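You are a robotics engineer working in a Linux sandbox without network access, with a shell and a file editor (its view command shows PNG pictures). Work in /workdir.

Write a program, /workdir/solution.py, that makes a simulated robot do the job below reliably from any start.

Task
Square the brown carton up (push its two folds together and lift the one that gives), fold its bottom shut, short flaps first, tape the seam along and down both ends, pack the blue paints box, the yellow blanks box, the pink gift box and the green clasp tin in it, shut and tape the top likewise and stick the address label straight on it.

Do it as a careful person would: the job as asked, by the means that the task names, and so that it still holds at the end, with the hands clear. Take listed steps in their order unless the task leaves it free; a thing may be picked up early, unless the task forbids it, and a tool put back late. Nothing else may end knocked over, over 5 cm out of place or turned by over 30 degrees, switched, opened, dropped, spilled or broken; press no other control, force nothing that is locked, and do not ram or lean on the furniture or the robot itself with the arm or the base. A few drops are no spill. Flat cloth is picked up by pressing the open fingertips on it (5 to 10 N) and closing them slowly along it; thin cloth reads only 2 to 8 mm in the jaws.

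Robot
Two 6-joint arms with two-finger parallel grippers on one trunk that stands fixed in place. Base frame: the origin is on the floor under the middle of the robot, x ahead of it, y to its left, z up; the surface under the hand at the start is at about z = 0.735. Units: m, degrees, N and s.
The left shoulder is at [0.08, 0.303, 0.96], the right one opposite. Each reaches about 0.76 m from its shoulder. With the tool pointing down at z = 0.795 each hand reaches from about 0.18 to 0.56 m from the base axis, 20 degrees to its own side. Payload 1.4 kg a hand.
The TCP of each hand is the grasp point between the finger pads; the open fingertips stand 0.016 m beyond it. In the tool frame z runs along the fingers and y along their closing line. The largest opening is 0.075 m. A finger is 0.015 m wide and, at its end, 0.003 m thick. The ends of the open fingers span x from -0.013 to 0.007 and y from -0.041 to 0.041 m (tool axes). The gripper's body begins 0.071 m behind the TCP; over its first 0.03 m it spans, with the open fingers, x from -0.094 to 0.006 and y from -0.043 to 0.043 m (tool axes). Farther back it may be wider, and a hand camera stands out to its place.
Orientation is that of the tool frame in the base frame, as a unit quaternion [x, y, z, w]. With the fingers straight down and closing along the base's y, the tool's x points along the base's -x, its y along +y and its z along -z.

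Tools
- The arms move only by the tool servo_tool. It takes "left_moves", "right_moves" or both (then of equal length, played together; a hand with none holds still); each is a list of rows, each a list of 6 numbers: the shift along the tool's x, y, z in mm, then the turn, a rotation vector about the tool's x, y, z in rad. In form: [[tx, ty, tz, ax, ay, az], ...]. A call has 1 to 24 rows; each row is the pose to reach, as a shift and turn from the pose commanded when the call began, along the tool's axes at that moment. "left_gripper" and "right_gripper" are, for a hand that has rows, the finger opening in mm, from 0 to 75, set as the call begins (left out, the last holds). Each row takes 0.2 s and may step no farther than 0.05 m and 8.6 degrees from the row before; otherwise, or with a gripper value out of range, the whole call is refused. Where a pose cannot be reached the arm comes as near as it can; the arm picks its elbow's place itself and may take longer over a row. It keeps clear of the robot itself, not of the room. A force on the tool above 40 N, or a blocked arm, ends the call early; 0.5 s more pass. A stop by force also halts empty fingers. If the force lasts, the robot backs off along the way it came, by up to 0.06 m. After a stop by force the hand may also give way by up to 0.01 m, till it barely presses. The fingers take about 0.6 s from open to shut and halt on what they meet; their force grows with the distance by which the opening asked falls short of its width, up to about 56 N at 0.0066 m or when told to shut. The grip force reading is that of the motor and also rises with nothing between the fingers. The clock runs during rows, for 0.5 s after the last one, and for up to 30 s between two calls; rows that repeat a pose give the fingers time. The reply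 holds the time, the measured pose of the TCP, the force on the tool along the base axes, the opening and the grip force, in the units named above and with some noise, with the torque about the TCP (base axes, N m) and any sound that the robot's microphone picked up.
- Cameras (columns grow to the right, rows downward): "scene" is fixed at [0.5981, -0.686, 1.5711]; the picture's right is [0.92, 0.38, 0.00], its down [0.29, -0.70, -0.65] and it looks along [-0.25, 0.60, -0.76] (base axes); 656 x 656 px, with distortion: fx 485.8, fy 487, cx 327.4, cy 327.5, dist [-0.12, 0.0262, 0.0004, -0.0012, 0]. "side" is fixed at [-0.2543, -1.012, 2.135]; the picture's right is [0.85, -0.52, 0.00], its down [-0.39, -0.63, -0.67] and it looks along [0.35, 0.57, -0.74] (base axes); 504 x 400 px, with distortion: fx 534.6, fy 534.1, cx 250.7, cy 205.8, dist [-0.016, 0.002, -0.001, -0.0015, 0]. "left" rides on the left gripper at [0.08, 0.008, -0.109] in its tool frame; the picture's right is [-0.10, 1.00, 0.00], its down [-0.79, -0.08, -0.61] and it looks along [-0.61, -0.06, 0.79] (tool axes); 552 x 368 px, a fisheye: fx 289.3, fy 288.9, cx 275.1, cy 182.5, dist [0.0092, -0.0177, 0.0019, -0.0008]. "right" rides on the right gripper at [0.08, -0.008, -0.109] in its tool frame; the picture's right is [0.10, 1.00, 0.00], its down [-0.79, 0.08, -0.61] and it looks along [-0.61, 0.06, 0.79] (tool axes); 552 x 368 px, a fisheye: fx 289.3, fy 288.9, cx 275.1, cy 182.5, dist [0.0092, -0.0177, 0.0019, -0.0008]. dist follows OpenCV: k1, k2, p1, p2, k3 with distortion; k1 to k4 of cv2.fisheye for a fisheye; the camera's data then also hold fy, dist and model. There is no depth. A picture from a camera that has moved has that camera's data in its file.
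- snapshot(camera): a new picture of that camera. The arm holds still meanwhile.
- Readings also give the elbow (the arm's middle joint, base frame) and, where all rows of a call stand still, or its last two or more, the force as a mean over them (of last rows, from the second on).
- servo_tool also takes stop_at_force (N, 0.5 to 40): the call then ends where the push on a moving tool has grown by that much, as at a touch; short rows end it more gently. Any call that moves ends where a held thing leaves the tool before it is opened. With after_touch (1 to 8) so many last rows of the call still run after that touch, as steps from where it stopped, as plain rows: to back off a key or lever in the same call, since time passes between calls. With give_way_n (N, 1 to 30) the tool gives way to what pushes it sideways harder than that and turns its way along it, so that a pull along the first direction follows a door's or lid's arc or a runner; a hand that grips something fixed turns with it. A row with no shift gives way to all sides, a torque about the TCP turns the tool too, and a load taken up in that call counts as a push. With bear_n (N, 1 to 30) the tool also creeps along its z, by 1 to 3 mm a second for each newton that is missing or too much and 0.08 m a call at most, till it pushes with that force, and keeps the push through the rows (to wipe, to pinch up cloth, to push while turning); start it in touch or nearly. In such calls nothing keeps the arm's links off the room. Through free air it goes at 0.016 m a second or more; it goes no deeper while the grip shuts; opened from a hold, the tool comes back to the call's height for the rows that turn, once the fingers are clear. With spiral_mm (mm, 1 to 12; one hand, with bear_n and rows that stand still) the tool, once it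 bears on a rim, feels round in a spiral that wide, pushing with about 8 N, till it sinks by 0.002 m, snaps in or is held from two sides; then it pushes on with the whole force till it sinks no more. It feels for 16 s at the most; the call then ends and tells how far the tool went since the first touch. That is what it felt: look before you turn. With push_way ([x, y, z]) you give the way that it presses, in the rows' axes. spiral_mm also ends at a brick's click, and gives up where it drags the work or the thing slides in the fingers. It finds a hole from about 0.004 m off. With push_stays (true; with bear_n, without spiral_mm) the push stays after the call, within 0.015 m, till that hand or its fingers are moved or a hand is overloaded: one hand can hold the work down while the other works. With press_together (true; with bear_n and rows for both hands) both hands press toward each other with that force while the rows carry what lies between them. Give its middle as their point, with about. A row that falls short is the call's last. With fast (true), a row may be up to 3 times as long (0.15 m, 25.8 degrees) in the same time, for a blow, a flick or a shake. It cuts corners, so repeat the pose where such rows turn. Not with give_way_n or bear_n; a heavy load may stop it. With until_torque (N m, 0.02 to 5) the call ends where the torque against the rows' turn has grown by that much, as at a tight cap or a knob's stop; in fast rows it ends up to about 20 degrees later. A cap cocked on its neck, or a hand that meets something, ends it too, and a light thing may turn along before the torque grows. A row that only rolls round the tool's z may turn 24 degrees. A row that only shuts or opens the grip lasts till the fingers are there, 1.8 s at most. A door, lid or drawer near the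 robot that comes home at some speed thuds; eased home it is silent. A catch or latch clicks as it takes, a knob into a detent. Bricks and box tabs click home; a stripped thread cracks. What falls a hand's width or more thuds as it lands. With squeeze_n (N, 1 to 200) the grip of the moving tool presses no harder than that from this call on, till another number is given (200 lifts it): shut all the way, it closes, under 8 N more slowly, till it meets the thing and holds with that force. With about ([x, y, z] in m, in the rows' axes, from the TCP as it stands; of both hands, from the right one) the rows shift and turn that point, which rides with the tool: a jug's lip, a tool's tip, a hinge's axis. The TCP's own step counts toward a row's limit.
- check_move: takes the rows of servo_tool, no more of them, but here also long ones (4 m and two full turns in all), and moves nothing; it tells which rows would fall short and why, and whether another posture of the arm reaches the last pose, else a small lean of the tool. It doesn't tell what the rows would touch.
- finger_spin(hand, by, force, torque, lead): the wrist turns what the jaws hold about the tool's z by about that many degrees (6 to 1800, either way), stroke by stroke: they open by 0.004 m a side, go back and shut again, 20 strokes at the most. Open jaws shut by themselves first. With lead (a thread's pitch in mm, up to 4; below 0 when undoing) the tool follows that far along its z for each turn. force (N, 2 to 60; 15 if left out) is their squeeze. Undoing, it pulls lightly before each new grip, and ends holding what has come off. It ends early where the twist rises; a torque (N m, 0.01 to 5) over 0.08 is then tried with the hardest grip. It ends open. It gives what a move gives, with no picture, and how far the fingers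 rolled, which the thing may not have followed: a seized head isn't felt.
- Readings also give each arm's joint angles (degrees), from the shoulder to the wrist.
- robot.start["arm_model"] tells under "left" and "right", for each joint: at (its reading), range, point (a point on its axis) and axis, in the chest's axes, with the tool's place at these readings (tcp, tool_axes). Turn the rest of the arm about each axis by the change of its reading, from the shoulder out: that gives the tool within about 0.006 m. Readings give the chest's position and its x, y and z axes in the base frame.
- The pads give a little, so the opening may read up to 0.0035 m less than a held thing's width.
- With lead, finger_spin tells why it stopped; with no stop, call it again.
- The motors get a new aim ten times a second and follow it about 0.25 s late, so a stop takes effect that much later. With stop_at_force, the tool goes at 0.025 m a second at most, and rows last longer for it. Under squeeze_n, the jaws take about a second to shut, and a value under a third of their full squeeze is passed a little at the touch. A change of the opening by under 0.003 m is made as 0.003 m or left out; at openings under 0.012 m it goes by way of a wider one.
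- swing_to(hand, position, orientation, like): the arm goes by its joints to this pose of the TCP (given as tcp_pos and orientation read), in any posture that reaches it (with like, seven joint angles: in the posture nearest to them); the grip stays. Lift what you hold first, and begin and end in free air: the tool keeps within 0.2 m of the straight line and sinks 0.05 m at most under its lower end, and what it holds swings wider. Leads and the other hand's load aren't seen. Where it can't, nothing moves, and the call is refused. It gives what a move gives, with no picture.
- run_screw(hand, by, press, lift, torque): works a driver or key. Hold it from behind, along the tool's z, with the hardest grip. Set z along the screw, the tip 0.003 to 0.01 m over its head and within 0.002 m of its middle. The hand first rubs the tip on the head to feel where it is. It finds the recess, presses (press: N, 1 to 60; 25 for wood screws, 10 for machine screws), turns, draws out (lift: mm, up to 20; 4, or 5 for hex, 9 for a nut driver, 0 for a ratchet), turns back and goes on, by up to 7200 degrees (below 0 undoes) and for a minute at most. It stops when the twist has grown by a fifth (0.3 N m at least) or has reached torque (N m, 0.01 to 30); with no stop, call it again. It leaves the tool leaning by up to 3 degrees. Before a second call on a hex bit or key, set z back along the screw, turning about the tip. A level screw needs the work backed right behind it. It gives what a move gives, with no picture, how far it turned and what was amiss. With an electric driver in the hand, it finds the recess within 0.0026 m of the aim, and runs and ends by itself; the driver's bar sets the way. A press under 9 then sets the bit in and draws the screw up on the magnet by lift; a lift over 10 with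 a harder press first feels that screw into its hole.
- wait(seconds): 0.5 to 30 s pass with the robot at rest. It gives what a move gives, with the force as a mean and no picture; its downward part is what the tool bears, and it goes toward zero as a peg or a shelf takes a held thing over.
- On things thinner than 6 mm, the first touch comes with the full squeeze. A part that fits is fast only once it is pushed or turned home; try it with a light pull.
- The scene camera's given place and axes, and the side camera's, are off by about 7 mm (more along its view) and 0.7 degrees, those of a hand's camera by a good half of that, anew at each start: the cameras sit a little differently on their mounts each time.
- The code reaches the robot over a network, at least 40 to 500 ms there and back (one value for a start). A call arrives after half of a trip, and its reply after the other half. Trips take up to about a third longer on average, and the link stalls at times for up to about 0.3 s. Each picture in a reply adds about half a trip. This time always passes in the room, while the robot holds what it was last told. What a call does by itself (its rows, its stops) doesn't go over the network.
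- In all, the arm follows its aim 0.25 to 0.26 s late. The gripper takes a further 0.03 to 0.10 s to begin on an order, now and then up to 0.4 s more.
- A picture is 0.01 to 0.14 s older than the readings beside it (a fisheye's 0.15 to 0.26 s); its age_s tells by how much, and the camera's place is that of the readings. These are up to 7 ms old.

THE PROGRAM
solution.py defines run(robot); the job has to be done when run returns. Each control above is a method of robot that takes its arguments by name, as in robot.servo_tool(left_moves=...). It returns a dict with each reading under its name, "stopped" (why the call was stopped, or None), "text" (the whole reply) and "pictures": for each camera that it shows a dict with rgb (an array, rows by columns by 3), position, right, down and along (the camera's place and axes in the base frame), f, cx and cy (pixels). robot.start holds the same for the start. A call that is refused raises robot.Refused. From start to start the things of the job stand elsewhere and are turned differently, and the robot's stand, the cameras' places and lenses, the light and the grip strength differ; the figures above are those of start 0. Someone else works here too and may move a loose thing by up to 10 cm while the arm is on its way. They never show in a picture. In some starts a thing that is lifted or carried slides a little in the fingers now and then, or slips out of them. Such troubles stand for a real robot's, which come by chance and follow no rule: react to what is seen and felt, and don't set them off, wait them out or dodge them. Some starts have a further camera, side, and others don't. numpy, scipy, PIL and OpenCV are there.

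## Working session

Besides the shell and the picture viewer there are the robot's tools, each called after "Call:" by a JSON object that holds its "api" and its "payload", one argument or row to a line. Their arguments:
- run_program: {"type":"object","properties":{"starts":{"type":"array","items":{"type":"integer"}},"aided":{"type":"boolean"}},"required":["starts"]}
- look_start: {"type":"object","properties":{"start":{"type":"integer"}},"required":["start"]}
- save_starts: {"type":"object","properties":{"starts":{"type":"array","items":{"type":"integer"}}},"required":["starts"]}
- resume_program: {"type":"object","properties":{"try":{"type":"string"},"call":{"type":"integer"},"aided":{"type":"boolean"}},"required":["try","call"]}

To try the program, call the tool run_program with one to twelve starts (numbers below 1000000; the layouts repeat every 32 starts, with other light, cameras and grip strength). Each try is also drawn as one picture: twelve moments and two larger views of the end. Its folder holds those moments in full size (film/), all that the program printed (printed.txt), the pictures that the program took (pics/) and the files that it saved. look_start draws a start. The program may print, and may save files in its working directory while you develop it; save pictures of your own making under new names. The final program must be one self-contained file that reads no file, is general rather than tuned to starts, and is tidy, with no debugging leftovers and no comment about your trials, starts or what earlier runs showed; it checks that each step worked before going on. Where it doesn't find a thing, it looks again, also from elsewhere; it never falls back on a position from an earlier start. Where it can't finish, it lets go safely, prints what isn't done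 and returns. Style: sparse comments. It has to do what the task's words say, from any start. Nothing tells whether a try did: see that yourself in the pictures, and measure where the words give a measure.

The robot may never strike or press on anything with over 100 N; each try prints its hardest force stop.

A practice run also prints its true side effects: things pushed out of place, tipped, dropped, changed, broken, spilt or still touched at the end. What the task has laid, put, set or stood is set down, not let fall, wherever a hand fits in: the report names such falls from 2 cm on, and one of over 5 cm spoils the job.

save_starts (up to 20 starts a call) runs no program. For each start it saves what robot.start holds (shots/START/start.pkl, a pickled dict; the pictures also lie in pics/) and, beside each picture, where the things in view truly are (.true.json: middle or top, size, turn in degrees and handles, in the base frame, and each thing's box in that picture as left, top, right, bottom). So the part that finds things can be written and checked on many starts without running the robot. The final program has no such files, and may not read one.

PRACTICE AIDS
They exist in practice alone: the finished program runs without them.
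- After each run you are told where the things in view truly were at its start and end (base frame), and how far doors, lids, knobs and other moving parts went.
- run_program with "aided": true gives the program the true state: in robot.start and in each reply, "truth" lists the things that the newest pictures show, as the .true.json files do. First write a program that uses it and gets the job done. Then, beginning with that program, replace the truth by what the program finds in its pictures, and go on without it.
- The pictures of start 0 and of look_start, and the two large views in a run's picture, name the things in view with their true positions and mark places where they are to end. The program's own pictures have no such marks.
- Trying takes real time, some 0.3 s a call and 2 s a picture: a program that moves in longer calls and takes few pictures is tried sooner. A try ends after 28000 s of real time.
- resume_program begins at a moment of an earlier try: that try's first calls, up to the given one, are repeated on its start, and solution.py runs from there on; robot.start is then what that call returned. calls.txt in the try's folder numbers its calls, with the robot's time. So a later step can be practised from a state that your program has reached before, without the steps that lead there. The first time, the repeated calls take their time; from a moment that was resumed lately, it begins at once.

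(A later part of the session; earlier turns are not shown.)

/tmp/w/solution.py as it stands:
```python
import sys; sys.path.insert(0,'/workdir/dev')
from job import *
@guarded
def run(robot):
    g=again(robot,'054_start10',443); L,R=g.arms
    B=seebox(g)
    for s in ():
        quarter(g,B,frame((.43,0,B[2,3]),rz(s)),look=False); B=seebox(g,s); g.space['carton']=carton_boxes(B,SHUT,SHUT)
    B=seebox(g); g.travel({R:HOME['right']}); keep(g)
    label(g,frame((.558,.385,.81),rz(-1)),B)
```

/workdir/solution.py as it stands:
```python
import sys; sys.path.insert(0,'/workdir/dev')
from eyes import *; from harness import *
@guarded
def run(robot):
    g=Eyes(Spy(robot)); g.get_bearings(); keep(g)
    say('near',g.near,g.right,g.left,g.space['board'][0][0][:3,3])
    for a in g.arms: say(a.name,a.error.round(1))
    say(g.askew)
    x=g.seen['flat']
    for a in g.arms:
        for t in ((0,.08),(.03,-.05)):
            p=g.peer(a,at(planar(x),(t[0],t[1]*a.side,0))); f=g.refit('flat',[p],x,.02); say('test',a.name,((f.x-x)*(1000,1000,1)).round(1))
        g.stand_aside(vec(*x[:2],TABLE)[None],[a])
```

```bash
cd /workdir; cat dev/job.py; cat dev/ex.py
```

```text
from ex import *
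O,UP=vec(0,0,0),vec(0,0,1)
REVERSED=frame((-0.052,-0.021,-0.006),down(180))
def note(g,t,*arms):
    say(g.robot.n,t,*['%s miss %s P %s'%(a.name[0],((at(a.pose,a.contact)-at(a.goal,a.contact))*1000).round(0),a.pressing.round(1)) for a in arms])
def seebox(g,s=115):
    snap(g); t=g.robot.truth; a=t['brown carton']
    c=min((vec(*a['centre'])+rz(a['yaw'])@vec(0,k,0) for k in (.075,-.075)),key=lambda c:np.hypot(c[0]-.43,c[1]))
    return frame(c,rz(s+wrap(a['yaw']-s,180)))
def tape_pass(g,B,reach,release):
    L,R=g.arms; X=B[:3,0]; s=heading(X); g.grasp=REVERSED
    def go(x,z,b,F=O,**k): g.move({R:gun_at(at(B,(x,0,z+.053)),s,b)@g.grasp},push={R:F},**k)
    def ro(t): say(g.robot.n,t,'roller',(at(inv(B),at(R.pose,R.contact))*1000-(0,0,53)).round(0),'P',(R.pressing@B[:3,:3]).round(1))
    go(-.15,.04,115); snap(g,q=1); snap(g,'left',q=1)
    g.grasp=inv(true_gun(g,R.pose@inv(g.grasp)))@R.pose; load(R,g.grasp); say('grasp',(g.grasp[:3,3]*1000).round(0),apart(g.grasp,REVERSED))
    b=112; where=lambda:at(inv(B),at(R.pose,R.contact))-(0,0,.053)
    go(-.15,-.046,b); g.settle(R); ro('near')
    go(-.124,-.046,b,X*1.5,step=.012); go(-.124,-.046,b,X*4,rows=2); ro('wall')
    go(-.124,-.010,b,X*4+UP*.5,step=.007); ro('up')
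    for z in (.008,.016,.024,.032):
        go(-.122,z,b,X*3.5+UP*.5,step=.005); ro('edge')
        if where()[0]>-.114: break
    else: say('EDGE not found')
    go(-.09,.012,b,X-UP*2,step=.008); ro('over')
    go(-.08,.012,b,X-UP*5,step=.005); ro('top')
    if where()[2]<.002: raise Failure('fell')
    go(-.02,.012,100,X*.5-UP*5,step=.009); ro('top')
    if release:
        g.move({L:L.goal},rows=3,push={L:O}); g.move({L:L.within(shifted(L.goal,X*.09+UP*.04))}); g.travel({L:frame((.36,.45,.98),down(20,15))})
        go(.055,.012,90,X*.5-UP*5,step=.009); ro('top')
    x=.055 if release else -.02
    go(x,.012,115,-UP*3); go(x,.012,126,-UP*3); ro('tilt')
    go(x-.02,.09,110); ro('off')
def clasp_pose(B,axis,arm,half,z,toe,lean):
    """closed fingertips on the wall whose outward normal has this heading"""
    n=rz(axis)@vec(1,0,0); fwd=axis-90*arm.side+15*(arm.side<0)
    return tip(B[:3,3]+n*half+UP*z,turn(np.cross(UP,n),toe)@down(fwd,lean))
def quarter(g,B,to,z=.03,look=True):
    """turn the carton clockwise by two fingertips"""
    L,R=g.arms; s=heading(B[:3,0]); k=int(np.round((s-95)/90)); a0=s-90*k; half=(.1118,.0768)[k%2]
    def poses(B,a,gap,z): return {arm:arm.within(clasp_pose(B,a+90-90*arm.side,arm,half+gap+.003,z,18,35)) for arm in g.arms}
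    def squeeze(a,F): return {arm:-arm.side*F*(rz(a)@vec(1,0,0)) for arm in g.arms}
    g.travel(poses(B,a0,.03,z+.07),left_gripper=0,right_gripper=0); g.move(poses(B,a0,.02,z)); g.move(poses(B,a0,0,z),step=.008,push=squeeze(a0,1)); g.move(poses(B,a0,0,z),rows=2,push=squeeze(a0,5)); note(g,'clasp',L,R)
    by=wrap(heading(to[:3,0])-s); n=int(abs(by)/30+.99)
    for i in range(n):
        way=[poses(blend(B,to,u),a0+by*u,0,z) for u in (i+np.arange(1,5)/4)/n]
        g.move({arm:[w[arm] for w in way] for arm in g.arms},push=squeeze(a0+by*(i+1)/n,5),swing=9); note(g,'turn',L,R)
        if look: snap(g)
    g.move(poses(to,a0+by,0,z),rows=2,push=squeeze(0,0)); g.move(poses(to,a0+by,.02,z)); g.move(poses(to,a0+by,.03,z+.07))

def lower(g,arm,T,weight):
    """come down onto the table in short steps"""
    g.move({arm:up(T,.02)},step=.02); g.settle(arm)
    for h in (.008,.002,-.003,-.008,-.013):
        g.move({arm:up(T,h)}); note(g,'lower',arm)
        if arm.pose[2,3]-arm.goal[2,3]>.004: break
def lay_gun(g,G,hold):
    R=g.R; lower(g,R,G@hold,4.6); load(R,None); g.move({R:up(R.goal,R.pose[2,3]-R.goal[2,3])}); note(g,'laid',R); say(((R.pose-G@hold)[:3,3]*1000).round(0))
    g.grip(R,55,rows=2); g.move({R:up(R.goal,.09)})
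def clasp(n,phi,toe,spin=0):
    d=turn(n,phi)@-UP; z=-n*np.sin(np.radians(toe))+np.cos(np.radians(toe))*d; y=-np.cross(n,d)
    return np.column_stack([np.cross(y,z),y,z])@rz(spin)
def pivots(g,P,s,gap=0):
    n=rz(s)@vec(1,0,0)
    return {k:tip(P+k.side*n*(.1148+gap),clasp(k.side*n,-30*k.side,40,-120*k.side)) for k in g.arms}
def roll(g,P0,s,high,P1,s1):
    """hang the carton between two fingertips, let it swing round, set it down"""
    L,R=g.arms; sq=lambda s,f:{k:-k.side*(rz(s)@vec(1,0,0))*f for k in g.arms}
    g.travel(pivots(g,P0,s,.022),left_gripper=0,right_gripper=0); g.settle(L,R)
    g.move(pivots(g,P0,s),step=.008,push=sq(s,1)); g.move(pivots(g,P0,s),rows=2,push=sq(s,6)); note(g,'clasp',L,R)
    top=vec(*P1[:2],TABLE+high)
    g.move(pivots(g,top-UP*.03,98),step=.012,push=sq(98,6)); g.move(pivots(g,top,98),step=.008); g.move(pivots(g,top,s1),rows=8,push=sq(s1,6)); snap(g)
    g.move(pivots(g,P1,s1),step=.009); note(g,'down',L,R); snap(g)
    g.move(pivots(g,P1,s1),rows=2,push=sq(s1,0)); g.move(pivots(g,P1,s1,.022)); snap(g)
def flip(g,B,W):
    s=heading(B[:3,0]); g.space['carton']=carton_boxes(B,SHUT); V=frame(W[:3,3],rz(98))
    roll(g,at(B,(0,.05,-.006)),s,.205,at(V,(0,0,.128)),98); g.space['carton']=[(V@frame((0,.03,.077)),(.112,.09,.077))]
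    roll(g,at(V,(0,.027,.075)),98,.14,at(W,(0,0,.083)),heading(W[:3,0])); g.space['carton']=carton_boxes(W@frame((0,0,.052)),low=SHUT)
def carton_boxes(B,up=(0,0,0,0),low=(0,0,0,0)):
    """B: middle of the walls; flap angles inward for +x, -x, +y, -y"""
    o=[(B,(.112,.077,.053))]
    for (yaw,r,wd,h),a,b in zip(((0,.11,.072,.047),(180,.11,.072,.047),(90,.075,.107,.051),(-90,.075,.107,.051)),up,low):
        W=B@frame(R=rz(yaw))@frame((r,0,0))
        o+=[(W@frame((0,0,h),ry(-a))@frame((0,0,.038)),(.002,wd,.038)),(W@frame((0,0,-h),ry(b))@frame((0,0,-.038)),(.002,wd,.038))]
    return o
SHUT=(90,)*4
GUN_BALLS=np.array([(x,-.02,0,.021) for x in (-.135,-.1,-.065,-.03)]+[(.038+.032*np.cos(a),.006+.032*np.sin(a),0,.032) for a in np.arange(6)*np.pi/3]+[(.1,-.035,0,.028)]+[(.14,-.045,z,.016) for z in (-.018,0,.018)])
def gun_boxes(G): return [(G@frame((-.085,-.02,0)),(.07,.013,.019)),(G@frame((.038,.006,0)),(.053,.053,.029)),(G@frame((.115,-.04,0)),(.04,.023,.029))]
def true_space(g):
    T=start_truth(10)
    for k in ('blue paints box','yellow blanks box','pink gift box','green clasp tin'):
        t=T[k]; g.space[k]=[(frame(t['centre'],rz(t['yaw'])),vec(*t['size'])/2)]
    t=T['address label']; g.space['feeder']=[(frame((*t['centre'][:2],.773),rz(t['yaw'])),(.07,.09,.04))]
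from dbg import truth as start_truth
_load=load
def load(arm,hold):
    _load(arm,hold); arm.cargo=np.zeros((0,4)) if hold is None else placed(inv(hold),GUN_BALLS)
import ex; ex.load=load

SIZES={'blue paints box':(.095,.045,.038),'yellow blanks box':(.085,.05,.034),'pink gift box':(.07,.05,.028),'green clasp tin':(.047,.047,.034)}
upright=seebox
def pack(g,name,B,xs,y,lean,tilt,off=0):
    size=vec(*SIZES[name]); arm=g.R if 'tin' in name else g.L; t=start_truth(10)[name]; c=vec(*t['centre']); h=size[2]
    yaws=[heading(c-(.06,-.3,0))] if 'tin' in name else [t['yaw'],t['yaw']+180]
    deep=h/2-.008-.01*abs(np.sin(np.radians(lean))); T=max((tip(c-rz(a)@vec(off,0,deep),down(a,lean)) for a in yaws),key=arm.room); del g.space[name]
    g.travel({arm:arm.within(up(T,.06))},**{arm.name+'_gripper':min(75,size[1]*1000+24)}); g.move({arm:up(T,.03)}); g.settle(arm); g.move({arm:T},step=.015)
    w=g.grip(arm,0,25,rows=6); held=inv(arm.pose)@frame(c,rz(heading(-T[:3,0]))); say(name,'width',w)
    arm.cargo=placed(held,np.array([(x,0,0,.03) for x in np.linspace(-1,1,3)*(size[0]/2-.02)])); arm.weight,arm.heavy=.8,held[:3,3]
    g.move({arm:arm.within(up(T,.07))}); note(g,'lifted',arm)
    F=frame((*B[:2,3],TABLE),B[:3,:3]); z=.0085+h/2-deep+.025*abs(np.sin(np.radians(tilt)))
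    P=lambda x,y,z,k=1:F@tip((x,y,z),rx(tilt*k)@down(180*(arm is g.L),lean))
    top,mid=arm.within(P(xs[0],0,.215+h/2,0),6),arm.within(P(xs[0],y*.6,.15,.6),4)
    assert g.travel({arm:top}); g.settle(arm); snap(g); way=[mid,arm.within(P(xs[1],y,.11),2)]
    g.move({arm:way},step=.015); g.settle(arm); note(g,'in',arm); g.move({arm:P(xs[1],y,z+.01)},step=.012); note(g,'down',arm); snap(g)
    g.move({arm:[P(xs[2],y,z+.006),P(xs[2],y,z)]},step=.006); note(g,'set',arm); arm.weight=0; arm.cargo=Arm.cargo
    g.grip(arm,w*1000+11,rows=2); g.move({arm:[P(xs[1],y,z+.03),way[1],mid,top]},step=.02); snap(g); tr(g,name)
    if g.robot.truth.get(name): say('   in box',(at(inv(F),g.robot.truth[name]['centre'])*1000).round(0))
def full(g):
    """the carton's true 6-dof frame from the wall middles; z towards the top flaps"""
    t=g.robot.truth; M={'':(0,.075,0),' back wall':(0,-.075,0),' left wall':(-.11,0,0),' right wall':(.11,0,0)}
    a=t['brown carton']; P=[(M[k],t['brown carton'+k]['centre']) for k in M if t.get('brown carton'+k,{}).get('n',-9)==g.robot.n]
    if a['n']!=g.robot.n: return None
    X=rz(a['yaw'])@vec(1,0,0); R0=np.column_stack([X,np.cross(UP,X),UP])
    return a,P

def shut_short(g,B,limit):
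    L,R=g.arms; HS={L:hinge(B,'+x'),R:hinge(B,'-x')}
    def short(a,gap=.003,r=None):
        o={}
        for k in g.arms:
            b=min(a,limit) if k is R else a
            o[k]=on_flap(HS[k],b,r or np.interp(b,(45,120,150),(.06,.05,.058)),.025,np.interp(b,(130,150,172),(25,8,-10)),5*(k is R),k.side,gap)
        return o
    P=short(0,.025); g.travel({k:k.within(up(P[k],.03)) for k in g.arms},left_gripper=0,right_gripper=0); g.move({k:k.within(P[k]) for k in g.arms}); g.settle(L,R)
    for aa,F in (((0,15,30,45),2),((60,75,90),2.5),((105,120,135),3),((150,),4.5),((172,),4.5)):
        Q=[short(a) for a in aa]; a=aa[-1]
        g.move({k:[k.within(q[k],0) for q in Q] for k in g.arms},step=.01,push={L:-F*normal(HS[L],a),R:-F*normal(HS[R],min(a,limit))*(1+.3*(a>limit))}); note(g,a,L,R); snap(g)
    g.move(short(110,r=.05),step=.015,push={L:O,R:O}); g.move({a:a.within(T) for a,T in short(80,.085,.03).items()}); snap(g)
def shut_long(g,look):
    L,R=g.arms; B=look(g); H={R:hinge(B,'+y'),L:hinge(B,'-y')}; Y=B[:3,1]; g.space['carton']=carton_boxes(B,(70,70,0,0))
    def near(a,gap=.002,r=.06): return tip(arc(H[R],a,r,.012,gap),H[R][:3,:3]@down(180,np.interp(a,(0,90),(70,45))))
    def far(a,tw,w=0,gap=0,r=.05,lean=55): return tip(arc(H[L],a,r,.068,gap),B[:3,:3]@rx(-tw)@down(180,lean),(-.003,w/2,.016))
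    press=lambda z:B@tip((-.065,.02,z),down(0,45))
    g.travel({L:up(far(0,0),.06),R:press(.11)},left_gripper=50,right_gripper=0); g.settle(L,R)
    g.move({L:far(0,0),R:press(.042)},step=.012,push={R:-UP*2}); g.move({L:L.goal},rows=3,left_gripper=0); note(g,'pinch',L,R); snap(g)
    g.move({L:[far(b,b+3) for b in range(10,51,10)]+[far(38,38)]},step=.008,swing=5,push={L:-UP*3}); note(g,'twist',L,R); snap(g)
    g.move({R:press(.075)@frame((0,0,-.07))},push={R:O}); g.space['carton']=carton_boxes(B,(90,90,0,38))
    why(g,{R:near(0,.025)},right=.07); g.travel({R:near(0,.025)},right_gripper=70); snap(g); g.move({R:near(0)},step=.008)
    for F in (4,6,8,10):
        g.move({R:near(18),L:L.goal},rows=2,push={R:-Y*F-UP,L:Y*F-UP*2}); note(g,F,L,R); snap(g)
        if ((L.pose-L.goal)[:3,3]-(R.pose-R.goal)[:3,3])@Y>.003: break
    for a in (40,65,90):
        f=-normal(H[R],a)*3; g.move({R:near(a,r=.055),L:L.goal},step=.008,push={R:f,L:-Y*(f@Y)-UP}); note(g,a,L,R); snap(g)
    g.move({R:R.goal,L:L.goal},rows=2,push={R:-UP*12,L:O}); L.contact=vec(-.003,.025,.016)
    g.move({L:far(35,0,.05,.002,.057)},swing=5,left_gripper=50); B=look(g); H[L]=hinge(B,'-y')
    for a,F in ((55,4),(72,6.5),(90,8.5)):
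        g.move({L:far(a,0,.05,.002,.06)},step=.008,push={L:-normal(H[L],a)*F}); note(g,a,L,R); snap(g)
    L.contact=TIP; B=look(g); hold=lambda lean:tip(at(B,(.07,0,.053)),B[:3,:3]@down(180,lean))
    g.move({L:hold(55)},rows=3,push={L:-UP*12}); g.move({R:R.goal,L:hold(50)},rows=3,push={L:-UP*16,R:O})
    g.move({R:shifted(R.goal,(-.02,-.10,.06))}); g.move({L:hold(30)},rows=3,push={L:-UP*16}); note(g,'hold',L); snap(g); g.space['carton']=carton_boxes(B,SHUT,SHUT)
def why(g,goals,**w):
    for a,T in goals.items():
        o=[k for k in g.arms if k is not a][0]; sh=a.shape(w.get(a.name))
        for t,q in (('from',a.aim),('to',a.angles(T))):
            b=sh(q); say(a.name,t,q.round(0),'room',round(a.room(T)),'space %.3f other %.3f'%(g.space.ruler()(b),ball_gap(b,o.shape()(o.aim))))
HOME={'left':frame((.33,.33,.98),down(0,10)),'right':frame((.33,-.28,.98),down(0,10))}
def gun_now(g):
    t=g.robot.truth.get('red tape gun',dict(centre=(.526,-.398,.764),yaw=-83)); return frame(t['centre'],rz(t['yaw']))
def fetch(g,G):
    R=g.R; g.travel({R:up(G@REVERSED,.07)},right_gripper=55); g.space.pop('gun',None); g.move({R:G@REVERSED},step=.02); w=g.grip(R,0,rows=4); load(R,REVERSED); g.move({R:up(G@REVERSED,.07)},step=.02); say('gun',w)
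def park(g,G):
    R=g.R; g.travel({R:up(G@g.grasp,.07)}); lay_gun(g,G,frame((g.grasp[0,3],-.021,-.006),down(180))); g.space['gun']=gun_boxes(G)
def label(g,A,B):
    """A: the label, x from its free end to the far one"""
    L,R=g.arms; s=heading(B[:3,0]); d=.046
    grab=lambda a,p:A@tip((-d,0,0),down(0,90-p,-90))@frame((0,0,-a))
    g.travel({L:grab(.06,25)},left_gripper=26); g.move({L:grab(.025,25)},step=.015); g.settle(L); snap(g,'left',q=1); g.move({L:grab(0,25)},step=.008); note(g,'label',L)
    say('w',g.grip(L,0,rows=6)); snap(g,q=1); snap(g,'left',q=1); keep(g)
    g.move({L:up(grab(0,25),.02)},step=.006); g.move({L:up(grab(.02,25),.07)},step=.012); note(g,'peeled',L); snap(g,q=1); snap(g,'left',q=1); tr(g,'address label')
    lay=lambda h,p=25,x=0:B@tip((d+x,-.028,.053+h),down(180,90-p,-90))
    g.travel({L:lay(.08)}); g.settle(L); snap(g,q=1); snap(g,'left',q=1); tr(g,'address label'); keep(g)
    for h in (.04,.02,.006):
        g.move({L:lay(h)},step=.008); note(g,h,L); snap(g,q=1); tr(g,'address label')
    snap(g,'left',q=1); keep(g)
    press=lambda x,h:B@tip((x,-.028,.053+h),down(0,35))
    g.travel({R:press(-.04,.04)},right_gripper=36); g.move({R:press(-.04,0)},step=.01); g.move({R:press(-.04,0)},rows=2,push={R:-UP*6}); g.move({R:press(0,0)},step=.01); snap(g,q=1); tr(g,'address label')
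    g.move({L:L.goal},rows=3,left_gripper=8); g.move({L:lay(.006,25,.05)},step=.008); note(g,'out',L,R); snap(g,q=1); snap(g,'left',q=1); g.move({L:L.within(lay(.06,25,.09))}); tr(g,'address label')
    g.move({R:press(.05,0)},step=.01); g.move({R:press(.05,.05)},push={R:O}); g.travel({k:HOME[k.name] for k in g.arms}); snap(g,q=1); tr(g,'address label')
from rig import *; from harness import *
def fresh(robot,s=10):
    g=Rig(Spy(robot)); cal=pickle.load(open('/workdir/dev/cal.pkl','rb'))
    for a in g.arms: a.error=cal[s,a.name]; a.aim=a.link(a.motor,a.way)
    return g
def rep(g,t,*arms):
    for a in arms: say(g.robot.n,t,a.name[0],'miss',((a.pose-a.goal)[:3,3]*1000).round(0),'dq',(a.link(a.motor,a.way)-a.aim).round(1),'F',a.force,'P',a.pressing.round(1),'w',a.width)
def snap(g,c='scene',t='',q=False):
    g.call('snapshot',camera=c)
    if not q: say(g.robot.n,t,g.robot.carton())
ROLLER=vec(0.14,-0.05,0)
def gun_at(P,s,beta):
    sv=rz(s)@vec(1,0,0); b=np.radians(beta); X=-(np.cos(b)*sv+np.sin(b)*vec(0,0,1)); Z=-np.cross(sv,(0,0,1)); R=np.column_stack([X,np.cross(Z,X),Z])
    return frame(vec(*P)-R@ROLLER,R)
def aimcam(arm,eye,target,best=True):
    side=arm.side; M=frame((0.08,0.008*side,-0.109),Rot.from_matrix(np.column_stack([(-.1*side,1,0),(-.79,-.08*side,-.61),(-.61,-.06*side,.79)])).as_matrix())
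    z=unit(vec(*target)-vec(*eye)); x=unit(np.cross(z,(0.001,0,1))); c=[frame(eye,np.column_stack([x,np.cross(z,x),z])@rz(r))@inv(M) for r in range(-180,180,15)]
    return c
def tr(g,n):
    t=g.robot.truth.get(n); say(g.robot.n,n,{k:v for k,v in t.items() if k not in('name','box')} if t else None)
def look_from(g,arm,target,dirs,dist,off=(0,-22)):
    """best reachable tool pose whose camera looks at target from one of dirs"""
    side=arm.side; M=frame((0.08,0.008*side,-0.109),Rot.from_matrix(np.column_stack([(-.1*side,1,0),(-.79,-.08*side,-.61),(-.61,-.06*side,.79)])).as_matrix())
    best=None
    for d in dirs:
        z=-unit(d); x=unit(np.cross(z,(0.01,0.02,1))); eye=vec(*target)-z*dist
        for r in range(-180,180,10):
            T=frame(eye,np.column_stack([x,np.cross(z,x),z])@rz(r)@rx(off[1]))@inv(M)
            low=min(at(T,p)[2] for p in ((0,0,.016),(-.094,.05,-.07),(-.094,-.05,-.07),(.1,0,-.1)))
            sc=min(arm.room(T),15)+min(0,low-0.83)*1000-np.abs(arm.angles(T)-arm.aim).max()*.02
            if best is None or sc>best[0]: best=(sc,T)
    return best
def mount(side): return frame((0.08,0.008*side,-0.109),Rot.from_matrix(np.column_stack([(-.1*side,1,0),(-.79,-.08*side,-.61),(-.61,-.06*side,.79)])).as_matrix())
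def handview(g,arm):
    r=g.call('snapshot',camera=arm.name); v=View(r['pictures'][arm.name],arm.name)
    v.T=arm.pose@inv(arm.read)@v.T@twist(arm.error[19:25]*MM_DEG); pickle.dump(v,open(f'snaps/{g.robot.n:04d}_view.pkl','wb')); return v
up=lambda T,h:shifted(T,(0,0,h))
ROLLER=vec(0.142,-0.05,0)
GN=frame((-0.08,-0.021,-0.006),down(0)); GV=frame((-0.04,-0.021,-0.006),down(180))
def load(arm,hold):
    if hold is None: arm.weight=0; arm.contact=vec(0,0,0.016)
    else: arm.weight=4.6; arm.heavy=at(inv(hold),(0.02,-0.005,0)); arm.contact=at(inv(hold),ROLLER)
def take_gun(g,G,hold):
    R=g.R; g.travel({R:up(G@hold,.09)},right_gripper=55); g.move({R:G@hold},step=.02); w=g.grip(R,0,rows=3); load(R,hold); g.move({R:up(G@hold,.07)},step=.02); return w
def lay_gun(g,G,hold):
    R=g.R; g.move({R:up(G@hold,.003)},step=.015); load(R,None); g.move({R:G@hold},rows=2); g.grip(R,55,rows=2); g.move({R:up(G@hold,.09)})
def cpose(g):
    t=g.robot.truth['brown carton']; return frame((*t['centre'][:2],TABLE),rz(t['yaw']+90))
def tilt(g):
    t=g.robot.truth; o=[]
    for n in ('brown carton','brown carton inside','brown carton back wall'):
        if n in t and t[n]['n']==g.robot.n: o.append({k:v for k,v in t[n].items() if k in('centre','top','yaw','tilt','axis','foot_top_z')})
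    say('   ',o)
def box_at(x,y,s,z=0.127): return frame((x,y,TABLE+z),rz(s))
def hinge(B,k):
    yaw,r,h={'+x':(0,.11,.047),'-x':(180,.11,.047),'+y':(90,.075,.051),'-y':(-90,.075,.051)}[k]
    return B@frame((0,0,0),rz(yaw))@frame((r,0,h))
def on_flap(H,a,r,side,lean,fwd,back,gap=.004):
    """closed fingertips on a flap at angle a; back=+-1: hinge y direction that the camera looks from"""
    d=vec(-np.sin(np.radians(a)),0,np.cos(np.radians(a))); n=vec(d[2],0,-d[0])
    R=ry(lean)@down(-90*back,fwd)
    return H@tip(r*d+gap*n+vec(0,side*back,0),R)
def tbox(g):
    t=g.robot.truth; a,b=t['brown carton'],t['brown carton back wall']
    c=(vec(*a['centre'])+vec(*b['centre']))/2; return frame(c,rz(wrap(a['yaw']-90,180)+90))
def normal(H,a): return H[:3,:3]@vec(np.cos(np.radians(a)),0,np.sin(np.radians(a)))
def arc(H,a,r,side=0,gap=.002):
    s,c=np.sin(np.radians(a)),np.cos(np.radians(a)); return at(H,(-r*s+gap*c,side,r*c+gap*s))
def flap_angle(H,arm):
    p=at(inv(H),at(arm.pose,arm.contact)); return np.degrees(np.arctan2(-p[0],p[2])),np.hypot(p[0],p[2])
def fold_pair(g,H,pose,F,target,step=15,look=False):
    F={k:F for k in H}; a=10
    for _ in range(24):
        g.move({k:pose(k,a) for k in H},step=.008,rows=2,push={k:-normal(H[k],a-4)*F[k] for k in H})
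        got={k:flap_angle(H[k],k) for k in H}; say(g.robot.n,round(a),[(round(F[k],1),round(got[k][0]),round(got[k][1]*1000),k.pressing.round(0)) for k in H])
        if look: snap(g)
        for k in H: F[k]=float(np.clip(F[k]+np.clip((a-got[k][0])*.14,-1.5,1.5),2,12))
        mean=np.mean([v[0] for v in got.values()])
        if a>=target and mean>target-8: return True
        a=min(target,max(a,min(a,mean+3)+step))
    return False
def true_gun(g,G):
    if g.robot.truth.get('red tape gun',{}).get('n',-9)<g.robot.n-2: return G
    t=g.robot.truth['red tape gun']; c=vec(*t['centre']); d=unit(vec(*t['handles'][0])-c); m=G[:3,:3]@unit(vec(-.093,-.018,0))
    w=np.cross(m,d); return frame(c,Rot.from_rotvec(w).as_matrix()@G[:3,:3])
```

```bash
cd /workdir; ls runs | tr '\n' ' '; for r in 019 020 023 025 031 039; do f=$(ls -d runs/${r}* | head -1); echo; echo "#### $f"; cat $f/solution.py; done
```

```text
003_start10 004_start10 004_start13 004_start23 005_start10 006_start10 007_start10 008_start10 009_start10 010_start10 011_start10 012_start10 013_start10 014_start10 015_start10 016_start10 017_start10 018_start10 019_start10 020_start10 021_start10 022_start10 023_start10 024_start10 025_start10 026_start10 027_start10 028_start10 029_start10 030_start10 031_start10 032_start10 033_start10 034_start10 035_start10 036_start10 037_start10 038_start10 039_start10 040_start10 041_start10 042_start10 043_start10 044_start10 045_start10 046_start10 047_start10 048_start10 049_start10 049_start13 049_start23 050_start10 051_start10 052_start10 053_start10 054_start10 055_start10 056_start10 057_start10 058_start11 058_start12 058_start22 058_start29 058_start4 058_start8 
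#### runs/019_start10
import sys; sys.path.insert(0,'/workdir/dev')
from ex import *
@guarded
def run(robot):
    g=fresh(robot); L,R=g.arms; O=vec(0,0,0)
    G=frame((0.446,-0.252,0.764),rz(2)); P=frame((0.55,-0.40,0.764),rz(-82))
    take_gun(g,G,GN); g.move({R:up(P@GN,.07)}); lay_gun(g,P,GN); snap(g); tr(g,'red tape gun')
    C=cpose(g)@frame((0,-.075,0)); D=frame((0.42,-0.03,TABLE))
    H={L:tip((0,.13,.009),rx(-15)@down(0)),R:tip((0,-.13,.0125),rx(15)@down(0))}
    g.travel({a:up(C@T,.06) for a,T in H.items()},left_gripper=0,right_gripper=0)
    g.move({a:C@T for a,T in H.items()},step=.015); g.move({a:C@T for a,T in H.items()},push={L:vec(0,0,-4),R:vec(0,0,-4)},rows=2)
    k=unit(D[:3,3]-C[:3,3])*1.5
    g.move({a:D@T for a,T in H.items()},push={L:vec(0,0,-4)+k,R:vec(0,0,-4)+k},step=.015); rep(g,'drag',L,R)
    g.move({a:up(D@T,.04) for a,T in H.items()},push={L:O,R:O},step=.02); snap(g); keep(g)
    C=cpose(g)@frame((0,-.075,0))
    def ends(gap,zr=0,zl=0): return {L:C@tip((0,.185+gap,.004+zl),rx(-38)@down(0),(-.003,-.003,.016)),R:C@tip((0,-.185-gap,.0087+zr),rx(38)@down(0),(-.003,.007,.016))}
    g.move(ends(.015,.03,.03),right_gripper=8); g.move(ends(.015),step=.01); rep(g,'down',L,R)
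    f=lambda F,z:{L:C[:3,:3]@vec(0,-F,-2),R:C[:3,:3]@vec(0,F,z)}
    g.move(ends(.015),push=f(0,-2),rows=2); g.move(ends(0),push=f(5,-2),step=.005); rep(g,'touch',L,R); snap(g,'right'); keep(g)
    for F,z in ((14,0),(18,.012),(22,.02),(26,.025)):
        g.move(ends(0,z),push=f(F,0.5),rows=3); rep(g,F,L,R); snap(g)
        if g.robot.truth['brown carton back wall']['now']<170: break
    keep(g)

#### runs/020_start10
import sys; sys.path.insert(0,'/workdir/dev')
from ex import *
@guarded
def run(robot):
    g=again(robot,'019_start10',27); L,R=g.arms; O=vec(0,0,0)
    C=frame((0.423,-0.02,TABLE),rz(-1)); EDGE=vec(-.003,.007,.016); R.contact=EDGE
    def fold(a): return vec(0,-.035-.15*np.cos(np.radians(a)),.0035+.15*np.sin(np.radians(a)))
    def go(a,left,aim=.185,k=1):
        c=fold(a); tq=k*min(.1+.016*a,.9); d=unit(vec(0,aim,0)-c); t=vec(0,np.sin(np.radians(a)),np.cos(np.radians(a))); F=d*np.clip(tq/.15/max(d@t,.05),0,14)
        T=C@tip(c,rx(np.interp(a,(60,140),(38,15)))@down(0,np.interp(a,(20,90),(0,15))),EDGE)
        g.move({L:left,R:T},push={R:C[:3,:3]@F,L:vec(0,-F[1]*(left is TL),-2*(left is TL))},step=.015)
    TL=C@tip((0,.185,.004),rx(-38)@down(0),(-.003,-.003,.016))
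    for a in (25,45,65,85,100): go(a,TL); rep(g,a,R); snap(g) if a in (45,100) else 0
    keep(g)
    go(110,TL,aim=.12); TL2=shifted(TL,(0,.10,.12)); go(112,TL2,aim=.09); rep(g,112,R); snap(g)
    for a in (125,140): go(a,TL2,aim=.11); rep(g,a,R); snap(g)
    keep(g)
    go(120,TL2,aim=.1,k=.4); go(95,TL2,aim=.03,k=0); g.move({R:shifted(R.goal,(0,-.04,.03))}); snap(g); keep(g)

#### runs/023_start10
import sys; sys.path.insert(0,'/workdir/dev')
from ex import *
@guarded
def run(robot):
    g=again(robot,'020_start10',45); L,R=g.arms; O=vec(0,0,0); TIP=vec(-.003,0,.016); L.contact=R.contact=TIP
    C=frame((0.411,0.043,TABLE),rz(-3))
    def pinch(a,phi=15): return ry(a)@rz(phi)@down(0,90,-90)
    T=C@frame((-.095,0.02,.153),pinch(25))
    g.move({R:shifted(R.goal,(-.06,-.03,.05)),L:frame((.33,.40,.95),down(0))})
    g.travel({R:C@frame((-.17,-.10,.2),pinch(60,20))},right_gripper=65); g.travel({R:T@frame((0,0,-.06))}); g.move({R:T},step=.015); snap(g); snap(g,'right',q=1); rep(g,'in',R)
    g.move({R:up(T,.02)},rows=4,right_gripper=0); snap(g); tilt(g); rep(g,'pinch',R); keep(g)
    D=frame((0.46,-0.05,TABLE),rz(-145))
    for P in (C@frame((-.07,-.0,.22),pinch(40)),frame((.38,-.05,1.0),rz(-25)@pinch(65)),frame((.39,-.10,1.02),rz(-80)@pinch(90)),D@frame((.075,0.02,.26),pinch(100))):
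        g.move({R:P},step=.02); snap(g); tilt(g)
    rep(g,'hang',R); keep(g)
    g.move({R:D@frame((.075,0.02,.22),pinch(95))},step=.01); snap(g); tilt(g); rep(g,'down',R)
    g.grip(R,40,rows=3); g.move({R:R.goal@frame((0,0,-.06))}); snap(g); tilt(g); keep(g)

#### runs/025_start10
import sys; sys.path.insert(0,'/workdir/dev')
from ex import *
@guarded
def run(robot):
    g=again(robot,'023_start10',53); L,R=g.arms; O=vec(0,0,0)
    C=frame((0.411,0.043,TABLE),rz(-3))
    def pinch(a,phi=15): return ry(a)@rz(phi)@down(0,90,-90)
    D=frame((0.45,-0.02,TABLE),rz(-158))
    g.move({R:[C@frame((-.085,.02,.27),pinch(35)),frame((.36,-.02,1.03),rz(-25)@pinch(65))]},step=.025)
    g.move({R:[frame((.37,-.08,1.02),rz(-80)@pinch(90)),D@frame((.075,0.02,.26),pinch(100))]},step=.025)
    g.move({R:D@frame((.075,0.02,.222),pinch(95))},step=.01)
    g.grip(R,40,rows=3); g.move({R:D@frame((.078,.02,.28),pinch(105))}); snap(g); keep(g)
    B=tbox(g); say(B[:3,3],heading(B[:3,0]))
    def short(a,r=.06,lean=25,gap=.004): return {L:on_flap(hinge(B,'+x'),a,r,.025,lean,0,1,gap),R:on_flap(hinge(B,'-x'),a,r,.025,lean,10,-1,gap)}
    P=short(0,gap=.025)
    g.move({R:frame((.40,-.17,1.02),down(22,20))},right_gripper=0); g.travel({L:up(P[L],.04),R:up(P[R],.03)},left_gripper=0); g.move(P); snap(g)
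    for aa in ((0,15,30,45),(60,75,90),(105,120,135)):
        Q=[short(a,np.interp(a,(45,135),(.06,.05))) for a in aa]; g.move({a:[q[a] for q in Q] for a in g.arms},step=.01); rep(g,aa[-1],L,R); snap(g)
    keep(g)
    Q=[short(90,.05),short(80,.04,gap=.07)]; g.move({a:[q[a] for q in Q] for a in g.arms},step=.015); snap(g); keep(g)

#### runs/031_start10
import sys; sys.path.insert(0,'/workdir/dev')
from ex import *
@guarded
def run(robot):
    g=again(robot,'029_start10',77); L,R=g.arms; O=vec(0,0,0); Z=vec(0,0,1)
    B=tbox(g); H={R:hinge(B,'+y'),L:hinge(B,'-y')}; Y=B[:3,1]
    def near(a,gap=.002,r=.06): return tip(arc(H[R],a,r,.012,gap),H[R][:3,:3]@down(180,np.interp(a,(0,90),(70,45))))
    def far(a,w,r=.05,gap=.002): return tip(arc(H[L],a,r,.062,gap),B[:3,:3]@down(180,55),(-.003,w/2,.016))
    g.travel({L:up(far(0,0,gap=0),.06),R:up(near(0,.025),.05)},right_gripper=70,left_gripper=60); g.move({L:far(0,0,gap=0),R:near(0,.025)})
    g.move({R:near(0),L:L.goal},step=.008,left_gripper=0); snap(g); keep(g)
    for F in (4,6,8,10):
        g.move({R:near(18),L:L.goal},rows=2,push={R:-Y*F-Z,L:Y*F-Z*2}); rep(g,F,L,R); snap(g)
        closed=((L.pose-L.goal)[:3,3]-(R.pose-R.goal)[:3,3])@Y; say(closed)
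        if closed>0.005: break
    for a in (40,65,90):
        f=-normal(H[R],a)*3; g.move({R:near(a,r=.055),L:L.goal},step=.008,push={R:f,L:-Y*(f@Y)-Z}); rep(g,a,L,R); snap(g)
    g.move({R:R.goal,L:L.goal},rows=2,push={R:-Z*12,L:O},left_gripper=60); rep(g,'pin',L,R); snap(g); keep(g)
    L.contact=vec(-.003,.03,.016); g.move({L:far(0,.06,.06)},step=.01)
    for F in (4,6,8,10):
        g.move({R:R.goal,L:far(18,.06,.06)},rows=2,push={L:Y*F-Z,R:-Y*F*.7-Z*12}); rep(g,F,L,R); snap(g)
        closed=((L.pose-L.goal)[:3,3]-(R.pose-R.goal)[:3,3])@Y; say(closed)
        if closed>0.005: break
    for a,r in ((40,.055),(65,.05),(90,.045)):
        f=-normal(H[L],a)*3; g.move({R:R.goal,L:far(a,.06,r)},step=.008,push={L:f,R:-Y*(f@Y)*.5-Z*8}); rep(g,a,L,R); snap(g)
    L.contact=TIP; g.move({R:R.goal,L:L.goal},rows=2,push={L:-Z*10,R:O})
    g.move({R:shifted(R.goal,(-.02,-.10,.06))}); rep(g,'hold',L); snap(g); keep(g)

#### runs/039_start10
import sys; sys.path.insert(0,'/workdir/dev')
from ex import *
@guarded
def run(robot):
    g=again(robot,'031_start10',97); L,R=g.arms; O=vec(0,0,0); Z=vec(0,0,1)
    B=tbox(g); H={R:hinge(B,'+y'),L:hinge(B,'-y')}; Y=B[:3,1]
    def far(a,tw,w=0,gap=0,r=.05,lean=55): return tip(arc(H[L],a,r,.068,gap),B[:3,:3]@rx(-tw)@down(180,lean),(-.003,w/2,.016))
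    g.move({L:far(0,0)},rows=3,left_gripper=0)
    g.move({L:[far(b,b+3) for b in range(10,61,10)]+[far(48,48),far(35,35)]},step=.008,swing=5,push={L:-Z*1}); L.contact=vec(-.003,.025,.016)
    g.move({L:far(35,0,.05,.002,.057)},swing=5,left_gripper=50); snap(g); B=tbox(g); H[L]=hinge(B,'-y')
    for a,F in ((55,4),(72,6.5),(90,8.5)):
        g.move({L:far(a,0,.05,.002,.06)},step=.008,push={L:-normal(H[L],a)*F}); rep(g,a,L,R); snap(g)
    L.contact=TIP; B=tbox(g); say('L in box',at(inv(B),at(L.pose,TIP)))
    hold=lambda lean:tip(at(B,(.07,0,.053)),B[:3,:3]@down(180,lean))
    g.move({L:hold(55)},rows=3,push={L:-Z*12})
    g.move({R:R.goal,L:hold(50)},rows=3,push={L:-Z*16,R:O})
    g.move({R:shifted(R.goal,(-.02,-.10,.06))}); snap(g)
    g.move({L:hold(30)},rows=3,push={L:-Z*20}); rep(g,'hold',L); snap(g); keep(g); say('L in box',at(inv(tbox(g)),at(L.pose,TIP)))
    if g.robot.truth['brown carton front bottom flap']['now']<84: return
    G=frame((0.55,-0.40,0.764),rz(-82)); V=frame((-0.052,-0.021,-0.006),down(180))
    g.move({R:frame((.33,-.25,.95),down(0,20))})
    say(take_gun(g,G,V)); snap(g); keep(g)
    B=tbox(g); s=heading(B[:3,0]); X=B[:3,0]
    P=lambda x,z: at(B,(x,0,z))
    g.move({R:up(R.goal,.1)})
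    g.travel({R:gun_at(P(-.19,.06),s,120)@V}); snap(g); keep(g); tr(g,'red tape gun')
```

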